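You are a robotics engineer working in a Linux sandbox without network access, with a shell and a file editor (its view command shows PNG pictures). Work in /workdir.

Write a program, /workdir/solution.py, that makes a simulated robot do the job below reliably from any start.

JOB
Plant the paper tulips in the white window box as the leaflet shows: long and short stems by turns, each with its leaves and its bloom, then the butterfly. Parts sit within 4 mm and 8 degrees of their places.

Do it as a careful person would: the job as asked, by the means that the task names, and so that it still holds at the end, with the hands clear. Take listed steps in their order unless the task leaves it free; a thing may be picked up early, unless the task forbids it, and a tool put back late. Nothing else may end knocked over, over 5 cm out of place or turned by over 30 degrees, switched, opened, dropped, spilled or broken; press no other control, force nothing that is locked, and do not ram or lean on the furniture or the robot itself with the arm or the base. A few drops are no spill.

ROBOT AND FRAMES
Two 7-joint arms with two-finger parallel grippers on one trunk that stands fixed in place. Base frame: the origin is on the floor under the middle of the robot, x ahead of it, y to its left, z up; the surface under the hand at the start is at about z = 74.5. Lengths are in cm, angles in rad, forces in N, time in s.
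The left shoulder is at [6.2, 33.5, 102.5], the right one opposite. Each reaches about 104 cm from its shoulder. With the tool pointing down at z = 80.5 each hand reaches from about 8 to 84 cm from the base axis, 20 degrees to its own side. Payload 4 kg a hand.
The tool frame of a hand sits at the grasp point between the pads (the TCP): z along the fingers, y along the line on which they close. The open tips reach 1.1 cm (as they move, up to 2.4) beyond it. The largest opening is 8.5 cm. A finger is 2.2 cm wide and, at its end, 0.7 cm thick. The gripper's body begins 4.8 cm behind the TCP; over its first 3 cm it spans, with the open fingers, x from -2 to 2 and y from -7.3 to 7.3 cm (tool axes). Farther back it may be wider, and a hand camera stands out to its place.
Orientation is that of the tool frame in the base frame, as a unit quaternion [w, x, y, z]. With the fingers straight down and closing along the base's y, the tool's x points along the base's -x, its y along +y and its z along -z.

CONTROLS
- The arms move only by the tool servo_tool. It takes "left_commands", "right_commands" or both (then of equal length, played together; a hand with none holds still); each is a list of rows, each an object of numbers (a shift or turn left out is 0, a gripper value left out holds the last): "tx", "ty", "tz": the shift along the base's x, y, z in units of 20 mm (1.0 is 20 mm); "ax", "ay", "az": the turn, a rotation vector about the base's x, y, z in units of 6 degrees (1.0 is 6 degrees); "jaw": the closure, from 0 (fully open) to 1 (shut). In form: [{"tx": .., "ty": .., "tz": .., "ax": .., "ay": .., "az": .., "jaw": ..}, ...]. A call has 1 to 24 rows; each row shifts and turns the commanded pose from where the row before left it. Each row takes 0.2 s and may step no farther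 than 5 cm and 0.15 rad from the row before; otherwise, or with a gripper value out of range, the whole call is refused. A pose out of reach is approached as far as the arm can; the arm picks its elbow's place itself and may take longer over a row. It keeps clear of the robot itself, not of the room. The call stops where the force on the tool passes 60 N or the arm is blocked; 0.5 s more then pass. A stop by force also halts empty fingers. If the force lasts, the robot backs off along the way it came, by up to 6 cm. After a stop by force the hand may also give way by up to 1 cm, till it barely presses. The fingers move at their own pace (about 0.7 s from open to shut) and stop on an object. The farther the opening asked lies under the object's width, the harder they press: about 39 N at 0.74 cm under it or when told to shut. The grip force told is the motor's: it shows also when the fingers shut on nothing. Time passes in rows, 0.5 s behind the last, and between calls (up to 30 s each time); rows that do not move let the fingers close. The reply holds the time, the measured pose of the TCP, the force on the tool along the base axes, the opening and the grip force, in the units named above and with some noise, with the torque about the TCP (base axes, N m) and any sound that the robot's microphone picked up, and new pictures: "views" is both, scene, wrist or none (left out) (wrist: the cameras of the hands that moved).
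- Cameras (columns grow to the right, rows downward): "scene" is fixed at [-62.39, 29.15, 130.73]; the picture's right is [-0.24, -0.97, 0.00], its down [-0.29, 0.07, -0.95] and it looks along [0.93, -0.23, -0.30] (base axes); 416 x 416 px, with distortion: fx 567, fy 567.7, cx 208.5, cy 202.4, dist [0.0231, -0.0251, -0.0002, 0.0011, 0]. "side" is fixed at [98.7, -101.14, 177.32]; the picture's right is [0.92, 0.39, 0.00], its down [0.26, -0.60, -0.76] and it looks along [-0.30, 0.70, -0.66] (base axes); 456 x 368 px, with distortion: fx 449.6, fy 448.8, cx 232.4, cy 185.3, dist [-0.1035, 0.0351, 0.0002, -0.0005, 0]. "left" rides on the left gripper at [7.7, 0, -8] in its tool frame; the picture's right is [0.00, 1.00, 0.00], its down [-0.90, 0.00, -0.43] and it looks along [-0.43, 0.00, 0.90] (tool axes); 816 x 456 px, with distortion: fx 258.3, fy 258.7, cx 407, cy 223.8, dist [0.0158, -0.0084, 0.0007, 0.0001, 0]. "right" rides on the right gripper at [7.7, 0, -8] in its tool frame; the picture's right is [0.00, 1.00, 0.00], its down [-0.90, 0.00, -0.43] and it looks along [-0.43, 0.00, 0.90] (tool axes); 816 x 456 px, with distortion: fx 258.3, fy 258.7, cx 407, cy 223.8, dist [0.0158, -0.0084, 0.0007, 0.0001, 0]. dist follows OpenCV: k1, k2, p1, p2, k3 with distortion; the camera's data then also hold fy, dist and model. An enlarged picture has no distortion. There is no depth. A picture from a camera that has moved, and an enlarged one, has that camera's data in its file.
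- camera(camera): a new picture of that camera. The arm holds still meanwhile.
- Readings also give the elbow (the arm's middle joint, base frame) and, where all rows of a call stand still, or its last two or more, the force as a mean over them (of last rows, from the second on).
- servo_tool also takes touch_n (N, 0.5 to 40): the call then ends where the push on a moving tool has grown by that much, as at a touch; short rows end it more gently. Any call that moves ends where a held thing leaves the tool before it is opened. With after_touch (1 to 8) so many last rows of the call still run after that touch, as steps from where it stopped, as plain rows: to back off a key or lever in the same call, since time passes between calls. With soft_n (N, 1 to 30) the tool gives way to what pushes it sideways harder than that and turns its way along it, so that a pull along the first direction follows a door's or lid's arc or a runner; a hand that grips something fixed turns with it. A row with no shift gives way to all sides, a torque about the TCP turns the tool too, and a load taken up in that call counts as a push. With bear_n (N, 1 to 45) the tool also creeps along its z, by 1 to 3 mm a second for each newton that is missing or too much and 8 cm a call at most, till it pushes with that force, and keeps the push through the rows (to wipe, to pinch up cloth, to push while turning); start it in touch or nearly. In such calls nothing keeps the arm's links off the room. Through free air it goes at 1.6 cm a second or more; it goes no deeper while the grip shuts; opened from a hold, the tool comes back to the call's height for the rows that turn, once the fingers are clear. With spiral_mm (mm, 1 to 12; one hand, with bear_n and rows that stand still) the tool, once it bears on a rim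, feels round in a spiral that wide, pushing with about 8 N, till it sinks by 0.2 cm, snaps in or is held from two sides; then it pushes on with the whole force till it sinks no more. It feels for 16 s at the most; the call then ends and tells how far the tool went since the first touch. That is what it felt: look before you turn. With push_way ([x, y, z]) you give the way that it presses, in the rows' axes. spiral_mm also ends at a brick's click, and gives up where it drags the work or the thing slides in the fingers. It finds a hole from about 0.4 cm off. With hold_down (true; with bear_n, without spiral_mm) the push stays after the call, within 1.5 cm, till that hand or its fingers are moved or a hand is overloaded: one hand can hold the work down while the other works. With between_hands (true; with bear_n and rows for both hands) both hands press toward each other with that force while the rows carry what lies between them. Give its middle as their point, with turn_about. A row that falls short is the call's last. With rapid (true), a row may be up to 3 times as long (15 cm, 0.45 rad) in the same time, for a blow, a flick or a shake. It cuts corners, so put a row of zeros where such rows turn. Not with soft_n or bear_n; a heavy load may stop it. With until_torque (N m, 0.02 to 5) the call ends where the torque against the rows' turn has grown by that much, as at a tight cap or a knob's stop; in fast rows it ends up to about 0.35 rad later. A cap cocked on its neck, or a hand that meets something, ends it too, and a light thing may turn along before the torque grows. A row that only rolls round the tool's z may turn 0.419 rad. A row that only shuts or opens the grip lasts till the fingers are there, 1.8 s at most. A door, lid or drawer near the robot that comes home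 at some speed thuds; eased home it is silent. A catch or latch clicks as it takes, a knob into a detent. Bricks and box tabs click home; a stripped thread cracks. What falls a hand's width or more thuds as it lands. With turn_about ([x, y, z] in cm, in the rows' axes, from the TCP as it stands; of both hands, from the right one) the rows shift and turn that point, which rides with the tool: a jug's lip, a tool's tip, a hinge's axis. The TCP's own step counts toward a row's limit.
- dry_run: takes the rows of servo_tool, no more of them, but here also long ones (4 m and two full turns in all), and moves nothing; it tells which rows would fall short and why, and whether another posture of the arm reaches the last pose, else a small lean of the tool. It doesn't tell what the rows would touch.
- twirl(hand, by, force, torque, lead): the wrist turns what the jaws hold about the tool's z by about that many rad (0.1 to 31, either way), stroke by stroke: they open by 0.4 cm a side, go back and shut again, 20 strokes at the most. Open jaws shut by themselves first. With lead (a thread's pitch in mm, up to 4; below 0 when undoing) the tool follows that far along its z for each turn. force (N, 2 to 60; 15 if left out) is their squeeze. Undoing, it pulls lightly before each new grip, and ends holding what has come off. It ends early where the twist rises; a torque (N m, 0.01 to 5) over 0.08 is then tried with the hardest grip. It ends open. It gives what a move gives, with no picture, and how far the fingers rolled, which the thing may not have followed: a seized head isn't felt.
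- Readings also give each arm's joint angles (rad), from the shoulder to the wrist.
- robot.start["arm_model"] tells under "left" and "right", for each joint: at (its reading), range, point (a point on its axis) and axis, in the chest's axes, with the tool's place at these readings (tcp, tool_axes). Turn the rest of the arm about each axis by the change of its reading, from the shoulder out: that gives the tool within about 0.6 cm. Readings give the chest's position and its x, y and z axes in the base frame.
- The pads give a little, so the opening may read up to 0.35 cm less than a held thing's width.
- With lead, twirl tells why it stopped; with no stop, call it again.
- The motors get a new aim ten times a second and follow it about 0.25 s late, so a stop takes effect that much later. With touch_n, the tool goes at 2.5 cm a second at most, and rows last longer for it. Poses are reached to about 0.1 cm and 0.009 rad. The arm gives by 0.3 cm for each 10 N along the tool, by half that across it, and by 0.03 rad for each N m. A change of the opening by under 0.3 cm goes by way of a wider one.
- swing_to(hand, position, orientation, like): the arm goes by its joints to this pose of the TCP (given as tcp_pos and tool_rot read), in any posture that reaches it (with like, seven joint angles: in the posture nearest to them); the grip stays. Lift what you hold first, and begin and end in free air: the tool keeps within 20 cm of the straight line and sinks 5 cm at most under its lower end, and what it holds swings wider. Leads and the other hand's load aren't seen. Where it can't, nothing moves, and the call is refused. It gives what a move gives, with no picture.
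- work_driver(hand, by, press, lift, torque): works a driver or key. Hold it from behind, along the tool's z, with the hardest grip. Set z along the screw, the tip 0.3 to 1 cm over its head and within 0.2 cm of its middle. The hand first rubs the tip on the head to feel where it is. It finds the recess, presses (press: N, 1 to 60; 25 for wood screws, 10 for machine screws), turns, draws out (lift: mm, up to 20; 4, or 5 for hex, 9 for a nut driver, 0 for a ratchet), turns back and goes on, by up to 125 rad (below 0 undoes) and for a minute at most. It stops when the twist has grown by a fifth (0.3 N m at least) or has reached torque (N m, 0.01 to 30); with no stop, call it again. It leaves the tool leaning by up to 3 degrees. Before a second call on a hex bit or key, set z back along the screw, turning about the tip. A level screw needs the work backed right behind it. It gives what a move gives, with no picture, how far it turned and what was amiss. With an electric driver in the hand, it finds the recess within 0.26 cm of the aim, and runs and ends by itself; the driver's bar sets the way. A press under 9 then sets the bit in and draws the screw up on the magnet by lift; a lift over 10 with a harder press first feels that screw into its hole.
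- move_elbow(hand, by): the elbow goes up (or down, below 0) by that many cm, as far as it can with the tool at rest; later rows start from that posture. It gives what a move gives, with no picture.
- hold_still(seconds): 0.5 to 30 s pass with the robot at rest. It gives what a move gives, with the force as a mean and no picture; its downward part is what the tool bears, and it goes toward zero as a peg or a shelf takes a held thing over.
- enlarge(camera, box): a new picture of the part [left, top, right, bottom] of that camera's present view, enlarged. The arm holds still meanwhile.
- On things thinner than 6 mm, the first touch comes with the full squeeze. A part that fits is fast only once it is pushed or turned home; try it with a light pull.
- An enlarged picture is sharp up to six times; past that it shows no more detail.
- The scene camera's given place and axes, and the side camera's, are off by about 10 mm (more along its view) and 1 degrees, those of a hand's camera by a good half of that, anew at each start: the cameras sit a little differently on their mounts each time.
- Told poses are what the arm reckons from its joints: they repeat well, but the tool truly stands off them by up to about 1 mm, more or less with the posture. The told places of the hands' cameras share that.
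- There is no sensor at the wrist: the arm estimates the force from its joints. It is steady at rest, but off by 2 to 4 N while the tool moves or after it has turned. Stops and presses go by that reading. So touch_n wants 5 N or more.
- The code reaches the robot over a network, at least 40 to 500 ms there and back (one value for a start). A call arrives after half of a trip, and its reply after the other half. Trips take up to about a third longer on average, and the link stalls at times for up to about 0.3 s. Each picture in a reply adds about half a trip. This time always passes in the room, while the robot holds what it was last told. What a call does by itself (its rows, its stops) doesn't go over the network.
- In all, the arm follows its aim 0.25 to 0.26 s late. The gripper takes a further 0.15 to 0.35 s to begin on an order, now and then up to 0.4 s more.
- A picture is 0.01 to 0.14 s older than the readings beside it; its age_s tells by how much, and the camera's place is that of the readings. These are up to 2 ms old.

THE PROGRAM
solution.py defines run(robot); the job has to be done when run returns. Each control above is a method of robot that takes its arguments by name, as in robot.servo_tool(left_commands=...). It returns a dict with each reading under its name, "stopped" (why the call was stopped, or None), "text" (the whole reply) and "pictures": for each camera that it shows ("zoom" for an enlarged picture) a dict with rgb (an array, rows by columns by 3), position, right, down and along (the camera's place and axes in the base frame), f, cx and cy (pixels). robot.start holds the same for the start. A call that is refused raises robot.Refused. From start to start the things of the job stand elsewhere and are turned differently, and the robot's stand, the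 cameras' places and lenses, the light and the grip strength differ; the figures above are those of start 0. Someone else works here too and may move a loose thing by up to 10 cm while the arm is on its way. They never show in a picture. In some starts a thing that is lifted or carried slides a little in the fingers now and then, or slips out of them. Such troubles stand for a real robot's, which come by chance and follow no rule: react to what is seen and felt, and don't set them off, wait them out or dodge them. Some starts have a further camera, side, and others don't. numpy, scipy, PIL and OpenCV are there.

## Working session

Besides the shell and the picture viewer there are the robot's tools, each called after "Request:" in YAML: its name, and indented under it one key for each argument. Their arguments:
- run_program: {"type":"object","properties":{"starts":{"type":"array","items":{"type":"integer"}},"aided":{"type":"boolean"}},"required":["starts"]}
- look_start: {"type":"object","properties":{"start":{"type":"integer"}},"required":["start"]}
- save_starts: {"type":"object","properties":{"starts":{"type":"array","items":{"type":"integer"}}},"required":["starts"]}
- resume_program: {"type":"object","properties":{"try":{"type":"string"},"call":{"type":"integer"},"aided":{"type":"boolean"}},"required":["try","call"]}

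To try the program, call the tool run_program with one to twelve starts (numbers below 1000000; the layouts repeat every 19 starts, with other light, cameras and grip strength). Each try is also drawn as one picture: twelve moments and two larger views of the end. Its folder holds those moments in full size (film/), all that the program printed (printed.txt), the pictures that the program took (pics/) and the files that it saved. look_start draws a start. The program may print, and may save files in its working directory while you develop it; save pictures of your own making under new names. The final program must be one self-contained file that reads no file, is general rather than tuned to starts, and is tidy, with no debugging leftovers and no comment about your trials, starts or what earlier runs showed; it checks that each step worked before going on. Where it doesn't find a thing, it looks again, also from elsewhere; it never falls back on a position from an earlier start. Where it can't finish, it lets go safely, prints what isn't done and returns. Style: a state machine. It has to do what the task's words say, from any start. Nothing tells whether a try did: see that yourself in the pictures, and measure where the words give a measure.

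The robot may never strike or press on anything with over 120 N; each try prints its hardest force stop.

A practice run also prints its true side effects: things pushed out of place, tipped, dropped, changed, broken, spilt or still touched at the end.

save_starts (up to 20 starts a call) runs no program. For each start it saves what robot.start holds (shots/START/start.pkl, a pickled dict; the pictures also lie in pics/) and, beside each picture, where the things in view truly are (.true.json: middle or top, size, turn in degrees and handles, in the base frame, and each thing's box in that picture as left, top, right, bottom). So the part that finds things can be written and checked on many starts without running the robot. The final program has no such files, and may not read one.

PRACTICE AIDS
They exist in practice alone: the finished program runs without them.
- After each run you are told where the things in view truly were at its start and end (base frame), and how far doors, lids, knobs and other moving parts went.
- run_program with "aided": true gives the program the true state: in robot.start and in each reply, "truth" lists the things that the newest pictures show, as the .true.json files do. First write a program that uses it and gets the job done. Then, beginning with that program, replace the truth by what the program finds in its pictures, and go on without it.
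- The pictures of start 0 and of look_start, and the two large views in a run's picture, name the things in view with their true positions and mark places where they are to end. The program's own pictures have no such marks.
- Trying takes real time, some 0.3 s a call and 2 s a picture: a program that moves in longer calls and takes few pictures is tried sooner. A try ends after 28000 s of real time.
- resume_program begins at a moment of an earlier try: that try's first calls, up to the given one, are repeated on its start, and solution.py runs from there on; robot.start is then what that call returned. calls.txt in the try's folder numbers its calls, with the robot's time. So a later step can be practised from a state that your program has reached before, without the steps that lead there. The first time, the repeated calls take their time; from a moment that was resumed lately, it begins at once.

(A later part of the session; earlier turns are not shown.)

View /workdir/tmp/a.png

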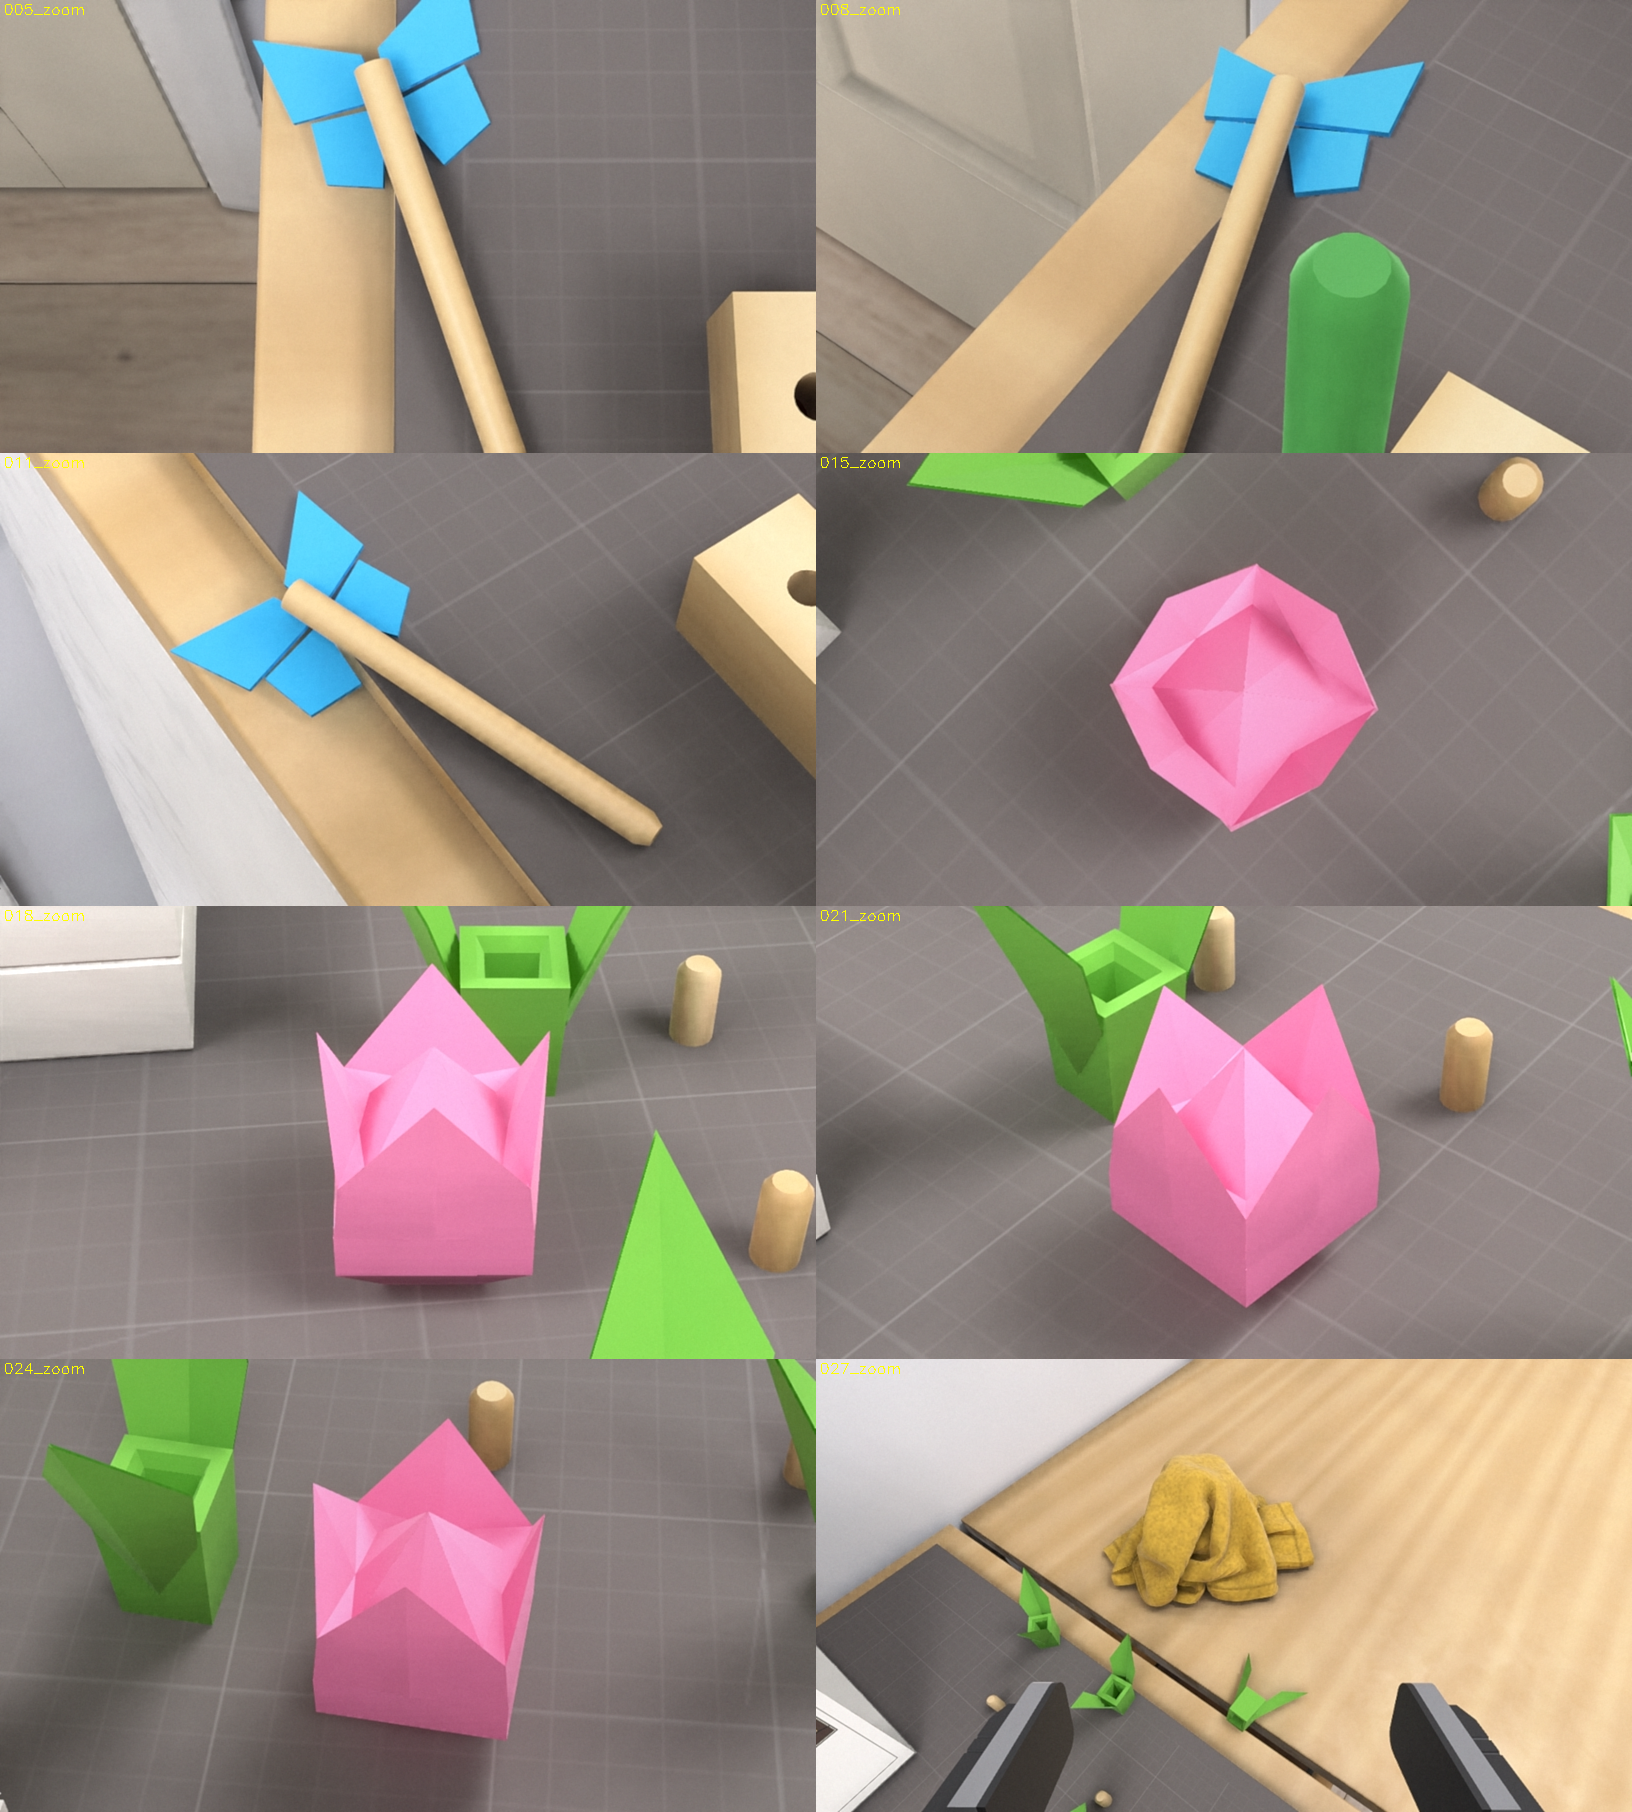

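View /workdir/tmp/b.png

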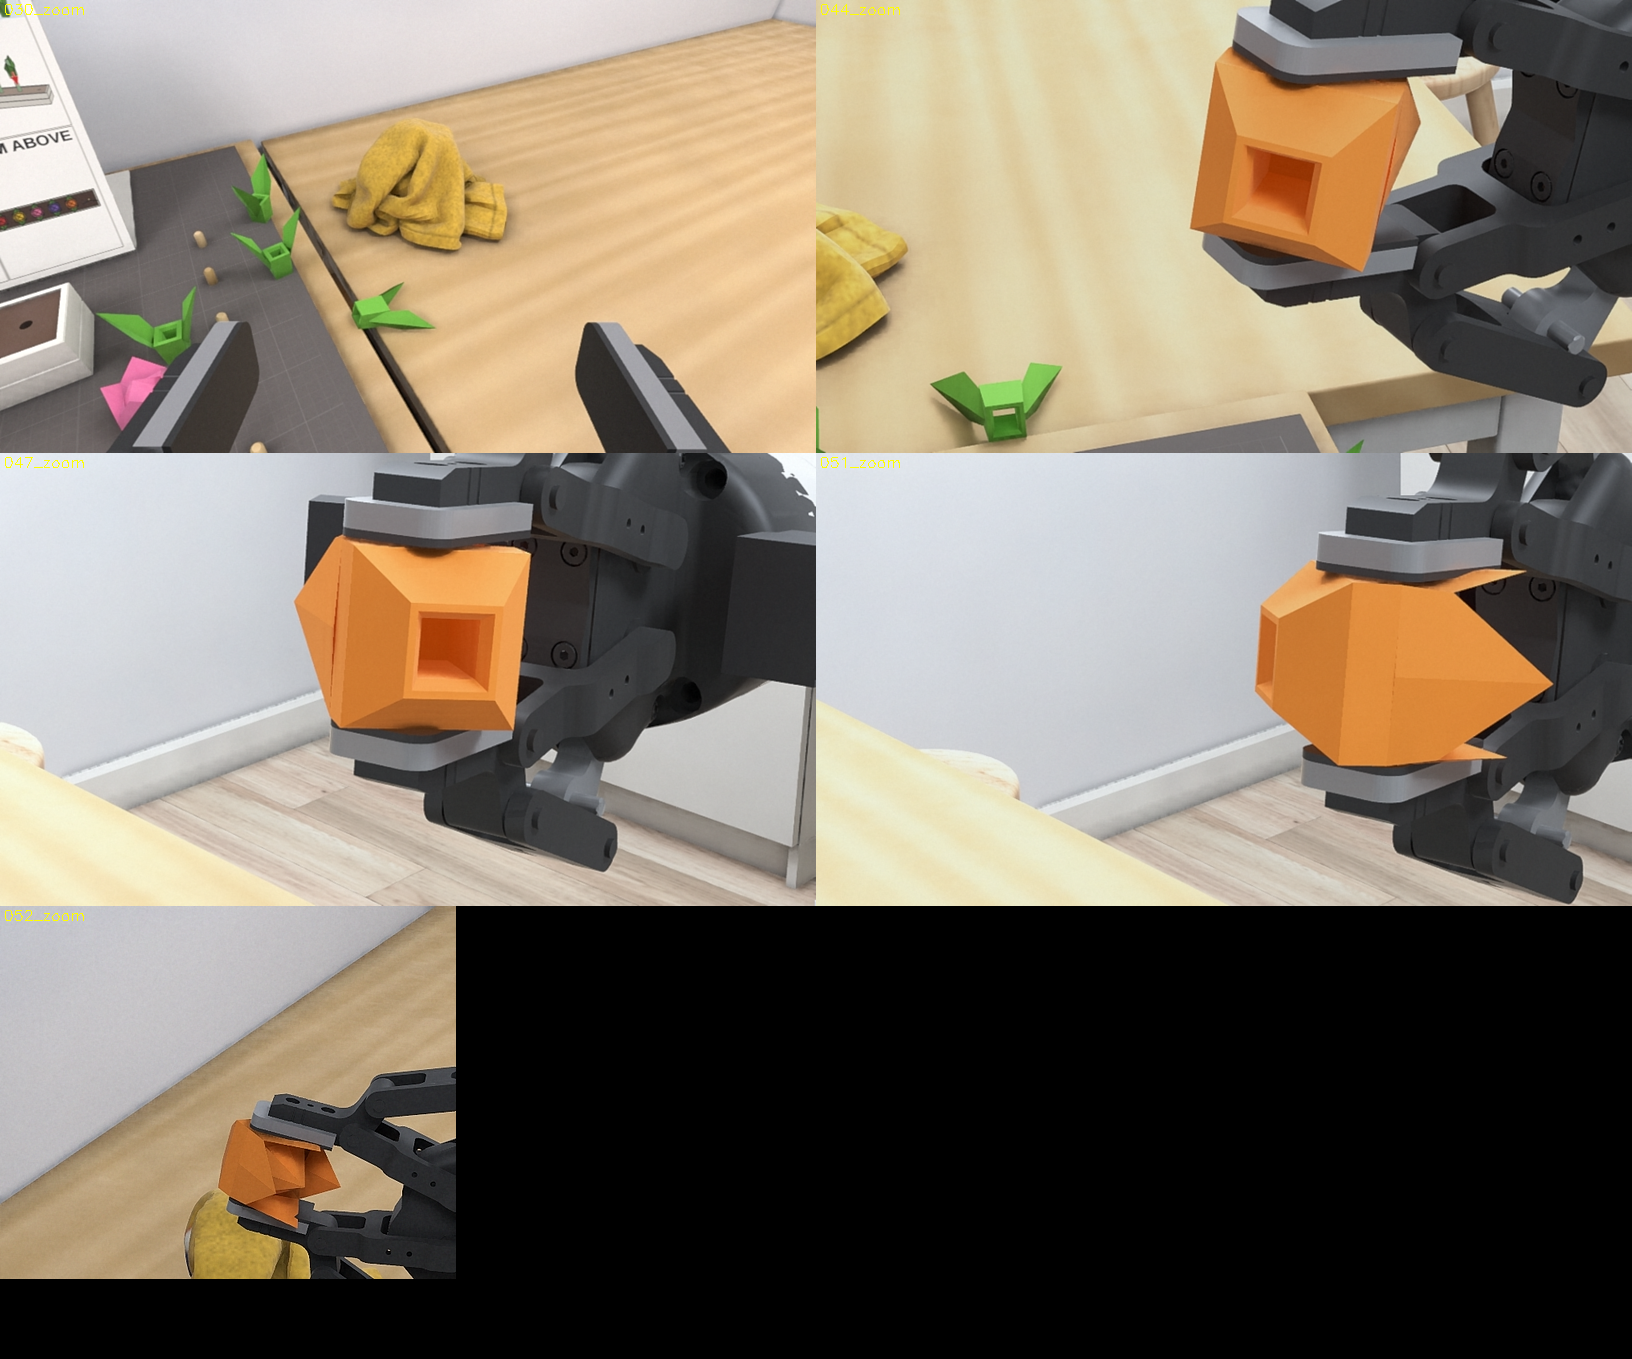

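```bash
cd /workdir && ls -la . tmp runs && cat lib0.py && cat tri.py && cat mont.py
```

```text
.:
total 52
drwxr-xr-x  7 agent agent 4096 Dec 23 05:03 .
drwxr-xr-x 22 root  root  4096 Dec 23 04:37 ..
-rw-r--r--  1 agent agent 5261 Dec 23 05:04 lib0.py
-rw-r--r--  1 agent agent  676 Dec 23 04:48 mont.py
drwxr-xr-x  2 agent agent 4096 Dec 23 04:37 pics
drwxr-xr-x 11 agent agent 4096 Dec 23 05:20 runs
drwxr-xr-x 21 agent agent 4096 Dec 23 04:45 shots
-rw-r--r--  1 agent agent 6824 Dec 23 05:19 solution.py
drwxr-xr-x  3 agent agent 4096 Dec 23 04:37 start0
drwxr-xr-x  2 agent agent 4096 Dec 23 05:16 tmp
-rw-r--r--  1 agent agent  970 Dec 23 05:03 tri.py

runs:
total 44
drwxr-xr-x 11 agent agent 4096 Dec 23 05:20 .
drwxr-xr-x  7 agent agent 4096 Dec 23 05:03 ..
drwxr-xr-x  4 agent agent 4096 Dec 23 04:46 002_start9
drwxr-xr-x  4 agent agent 4096 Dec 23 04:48 003_start9
drwxr-xr-x  4 agent agent 4096 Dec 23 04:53 004_start9
drwxr-xr-x  4 agent agent 4096 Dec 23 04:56 005_start9
drwxr-xr-x  4 agent agent 4096 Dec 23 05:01 006_start9
drwxr-xr-x  4 agent agent 4096 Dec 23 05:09 007_start9
drwxr-xr-x  4 agent agent 4096 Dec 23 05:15 008_start0
drwxr-xr-x  4 agent agent 4096 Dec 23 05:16 008_start9
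drwxr-xr-x  4 agent agent 4096 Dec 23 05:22 009_start9

tmp:
total 15220
drwxr-xr-x 2 agent agent    4096 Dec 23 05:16 .
drwxr-xr-x 7 agent agent    4096 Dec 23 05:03 ..
-rw-r--r-- 1 agent agent 3482152 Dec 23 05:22 a.png
-rw-r--r-- 1 agent agent   24761 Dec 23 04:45 all.txt
-rw-r--r-- 1 agent agent 1993001 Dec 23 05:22 b.png
-rw-r--r-- 1 agent agent    1798 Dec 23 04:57 cal.py
-rw-r--r-- 1 agent agent    1774 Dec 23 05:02 cal2.py
-rw-r--r-- 1 agent agent     176 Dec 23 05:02 cal9.npy
-rw-r--r-- 1 agent agent    1127 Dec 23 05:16 ctl.py
-rw-r--r-- 1 agent agent     608 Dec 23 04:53 k.py
-rw-r--r-- 1 agent agent     662 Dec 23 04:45 m.py
-rw-r--r-- 1 agent agent     521 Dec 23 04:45 m2.py
-rw-r--r-- 1 agent agent 4804032 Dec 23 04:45 scene.png
-rw-r--r-- 1 agent agent 5228625 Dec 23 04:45 side.png
-rw-r--r-- 1 agent agent    2609 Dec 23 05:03 t1.py
import numpy as np, cv2, time, pickle
from scipy.spatial.transform import Rotation as Rot
def q2R(q): return Rot.from_quat([q[1],q[2],q[3],q[0]]).as_matrix()
def R2q(R):
    q=Rot.from_matrix(R).as_quat(); return [float(q[3]),float(q[0]),float(q[1]),float(q[2])]
def unit(v):
    v=np.asarray(v,float); return v/np.linalg.norm(v)
def tool(z,xhint):
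    z=unit(z); x=np.asarray(xhint,float); x=unit(x-z*(x@z)); return np.column_stack([x,np.cross(z,x),z])
class Arm:
    def __init__(s,robot,h):
        s.r=robot;s.h=h;s.upd(robot.start)
    def upd(s,rep):
        s.rep=rep
        if s.h+'_tcp_pos' in rep:
            s.p=np.array(rep[s.h+'_tcp_pos']);s.R=q2R(rep[s.h+'_tool_rot'])
    def go(s,p=None,R=None,jaw=None,step=4.0,astep=0.14,views=None,**kw):
        p=s.p if p is None else np.asarray(p,float);R=s.R if R is None else R
        d=p-s.p;rv=Rot.from_matrix(R@s.R.T).as_rotvec()
        n=int(max(1,np.ceil(np.linalg.norm(d)/step),np.ceil(np.linalg.norm(rv)/astep)))
        row=dict(zip(('tx','ty','tz'),map(float,d/n/2)));row.update(zip(('ax','ay','az'),map(float,np.degrees(rv)/n/6)))
        if jaw is not None: row['jaw']=jaw
        while n>0:
            k=min(n,24);n-=k
            a={s.h+'_commands':[row]*k}
            if views and n==0:a['views']=views
            rep=s.r.servo_tool(**a,**kw);s.upd(rep)
            if rep['stopped']: print('stopped',rep['stopped']);break
        return rep
def proj(c,P):
    d=np.asarray(P,float)-c['position']; return np.array([c['cx']+c['f']*(d@c['right'])/(d@c['along']),c['cy']+c['f']*(d@c['down'])/(d@c['along'])])
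def cam(A):
    return dict(position=A.p+A.R@[7.7,0,-8],right=A.R@[0,1,0],down=A.R@[-.9026,0,-.4305],along=A.R@[-.4305,0,.9026],f=258.3,cx=407,cy=223.8)
LOG=[]
def zoom(robot,A,P,w,tag=''):
    c=cam(A);u,v=proj(c,P);h=w*456/816
    u=np.clip(u,w/2,816-w/2);v=np.clip(v,h/2,456-h/2)
    r=robot.enlarge(camera=A.h,box=[int(u-w/2),int(v-h/2),int(u+w/2),int(v+h/2)])
    LOG.append((tag,r));return r
def lookpose(P,dist,az,el,roll=0):
    # camera at distance dist from P, looking along azimuth az, el below the horizon; roll 0 = camera on top
    az,el=np.radians([az,el]);al=np.array([np.cos(az)*np.cos(el),np.sin(az)*np.cos(el),-np.sin(el)])
    right=np.array([np.sin(az),-np.cos(az),0]);right=Rot.from_rotvec(al*np.radians(roll)).apply(right)
    down=np.cross(al,right)
    R=np.column_stack([right,down,al])@np.column_stack([[0,1,0],[-.9026,0,-.4305],[-.4305,0,.9026]]).T
    R=Rot.from_matrix(R).as_matrix()
    return np.asarray(P)-al*dist-R@[7.7,0,-8],R
def swing(A,p,R,**k):
    try:
        r=A.r.swing_to(hand=A.h,position=[float(x) for x in p],orientation=R2q(R),**k);A.upd(r)
        print('swing',r['stopped'],r['time'],np.round(A.p-p,2),r[A.h+'_joint angles'],r[A.h+'_elbow']);return True
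    except A.r.Refused as e:
        print('refused',e);return False
SIGN={'right':np.array([1,1,-1,1,-1,1,-1.]),'left':np.array([-1,1,1,1,1,1,1.])}
SH={'right':np.array([6,-33,102.48]),'left':np.array([6,33,102.48])}
LO=np.array([-3.054,-2.199,-3.054,.035,-3.054,-2.042,-3.054]);HI=np.array([3.054,2.199,3.054,2.53,3.054,2.042,3.054])
def ik(h,p,R,psi=np.radians(np.arange(-90,91,5))):
    a,b=42.08,31.44;w=p-30.95*R[:,2]-SH[h];d=np.linalg.norm(w)
    c=(d*d-a*a-b*b)/(2*a*b)
    if abs(c)>=1: return np.zeros((0,7)),psi[:0]
    n=w/d;up=unit(np.array([0,0,1.])-n*n[2]);sd=np.cross(n,up)
    l=(a*a-b*b+d*d)/(2*d);E=n*l+np.sqrt(a*a-l*l)*(np.cos(psi)[:,None]*up+np.sin(psi)[:,None]*sd)
    e=E/a;f=(w-E)/b;out=[]
    for s2 in (1,-1):
        t1=np.arctan2(s2*e[:,1],s2*e[:,0]);t2=s2*np.arccos(e[:,2])
        M=Rot.from_euler('ZY',np.c_[t1,t2]);g=M.inv().apply(f);t3=np.arctan2(g[:,1],g[:,0]);t4=np.full_like(t1,np.arccos(c))
        W=(M*Rot.from_euler('ZY',np.c_[t3,t4])).inv().as_matrix()@(R@np.diag([-1,-1,1.]))
        for s6 in (1,-1):
            out.append(np.c_[t1,t2,t3,t4,np.arctan2(s6*W[:,1,2],s6*W[:,0,2]),s6*np.arccos(W[:,2,2].clip(-1,1)),np.arctan2(s6*W[:,2,1],-s6*W[:,2,0])]*SIGN[h])
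    q=np.vstack(out);ps=np.tile(psi,4);ok=((q>LO+.05)&(q<HI-.05)).all(1)
    return q[ok],ps[ok]
def best(h,p,R):
    q,ps=ik(h,np.asarray(p,float),R)
    if not len(q): return None
    c=2*ps**2+((q/HI)**2*[3,1,3,0,2,1,1]).sum(1)
    return q[c.argmin()]
def sw(A,p,R):
    q=best(A.h,p,R);print('want',None if q is None else q.round(2))
    return q is not None and swing(A,p,R,like=[float(x) for x in q])
def G(az,t):
    az,t=np.radians([az,t]);h=np.array([np.cos(az),np.sin(az),0]);Z=np.array([0,0,1.])
    return tool(h*np.sin(t)-Z*np.cos(t),h*np.cos(t)+Z*np.sin(t))
def J(w): return float(np.clip(1-w/8.52,0,1))
def info(A,tag=''):
    r=A.rep;h=A.h;print(tag,r['time'],np.round(A.p,2),'F',r[h+'_wrist_force'],'w',r[h+'_grip_width'],r[h+'_gripper_force'],r['stopped'],[l for l in r['text'].split('\n') if not l.startswith(('left','right','chest','time','truth'))][:3])
def truth(robot,name,near):
    r=robot.camera(camera='scene');r2=robot.camera(camera='right')
    T=[t for x in (r,r2) for t in (x['truth']['things'] if isinstance(x['truth'],dict) else x['truth']) if name in t['name']]
    t=min(T,key=lambda t:np.linalg.norm(np.array(t['centre'])-near));print('   TRUTH',t['name'],t['centre'],t['yaw'],t['tilt'],t['foot_top_z']);return t
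Z=np.array([0,0,1.])
import sys;sys.path.insert(0,'/workdir')
from lib0 import *
import json,glob
np.set_printoptions(precision=2,suppress=True,linewidth=170)
CAL=np.load('/workdir/tmp/cal9.npy')
def C(run,n,cal=CAL):
    f=glob.glob(f'/workdir/runs/{run:03d}_*/pics/{n:03d}_*.json');f=[x for x in f if 'true' not in x][0];c=json.load(open(f))
    Rc=np.column_stack([c['right'],c['down'],c['along']]);c['p']=np.array(c['position'])+Rc@cal[:3];c['R']=Rc@Rot.from_rotvec(cal[3:6]).as_matrix();c['file']=f[:-4]+'png';return c
def ray(c,u,v): return unit(c['R']@[(u-c['cx'])/c['f'],(v-c['cy'])/c['f'],1])
def tri(*obs):
    A=np.zeros((3,3));b=np.zeros(3)
    for c,u,v in obs:
        d=ray(c,u,v);M=np.eye(3)-np.outer(d,d);A+=M;b+=M@c['p']
    P=np.linalg.solve(A,b);return P,max(np.linalg.norm(np.cross(P-c['p'],ray(c,u,v))) for c,u,v in obs)
def onz(c,u,v,z):
    d=ray(c,u,v);return c['p']+d*(z-c['p'][2])/d[2]
def onplane(c,u,v,P,n):
    d=ray(c,u,v);return c['p']+d*((P-c['p'])@n)/(d@n)
import sys,cv2,numpy as np
# usage: mont.py out cols scale [r] files
out,cols,sc=sys.argv[1],int(sys.argv[2]),float(sys.argv[3]);fs=sys.argv[4:]
rot=fs[0]=='r'
if rot: fs=fs[1:]
ims=[]
for f in fs:
    im=cv2.imread(f)
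    if rot: im=im[::-1,::-1].copy()
    im=cv2.resize(im,None,fx=sc,fy=sc,interpolation=cv2.INTER_AREA if sc<1 else cv2.INTER_CUBIC)
    cv2.putText(im,f.split('/')[-1][:-4],(3,14),0,.5,(0,255,255),1);ims.append(im)
H=max(i.shape[0] for i in ims);W=max(i.shape[1] for i in ims)
rows=(len(ims)+cols-1)//cols
M=np.zeros((rows*H,cols*W,3),np.uint8)
for k,i in enumerate(ims): M[k//cols*H:k//cols*H+i.shape[0],k%cols*W:k%cols*W+i.shape[1]]=i
cv2.imwrite(out,M)
```

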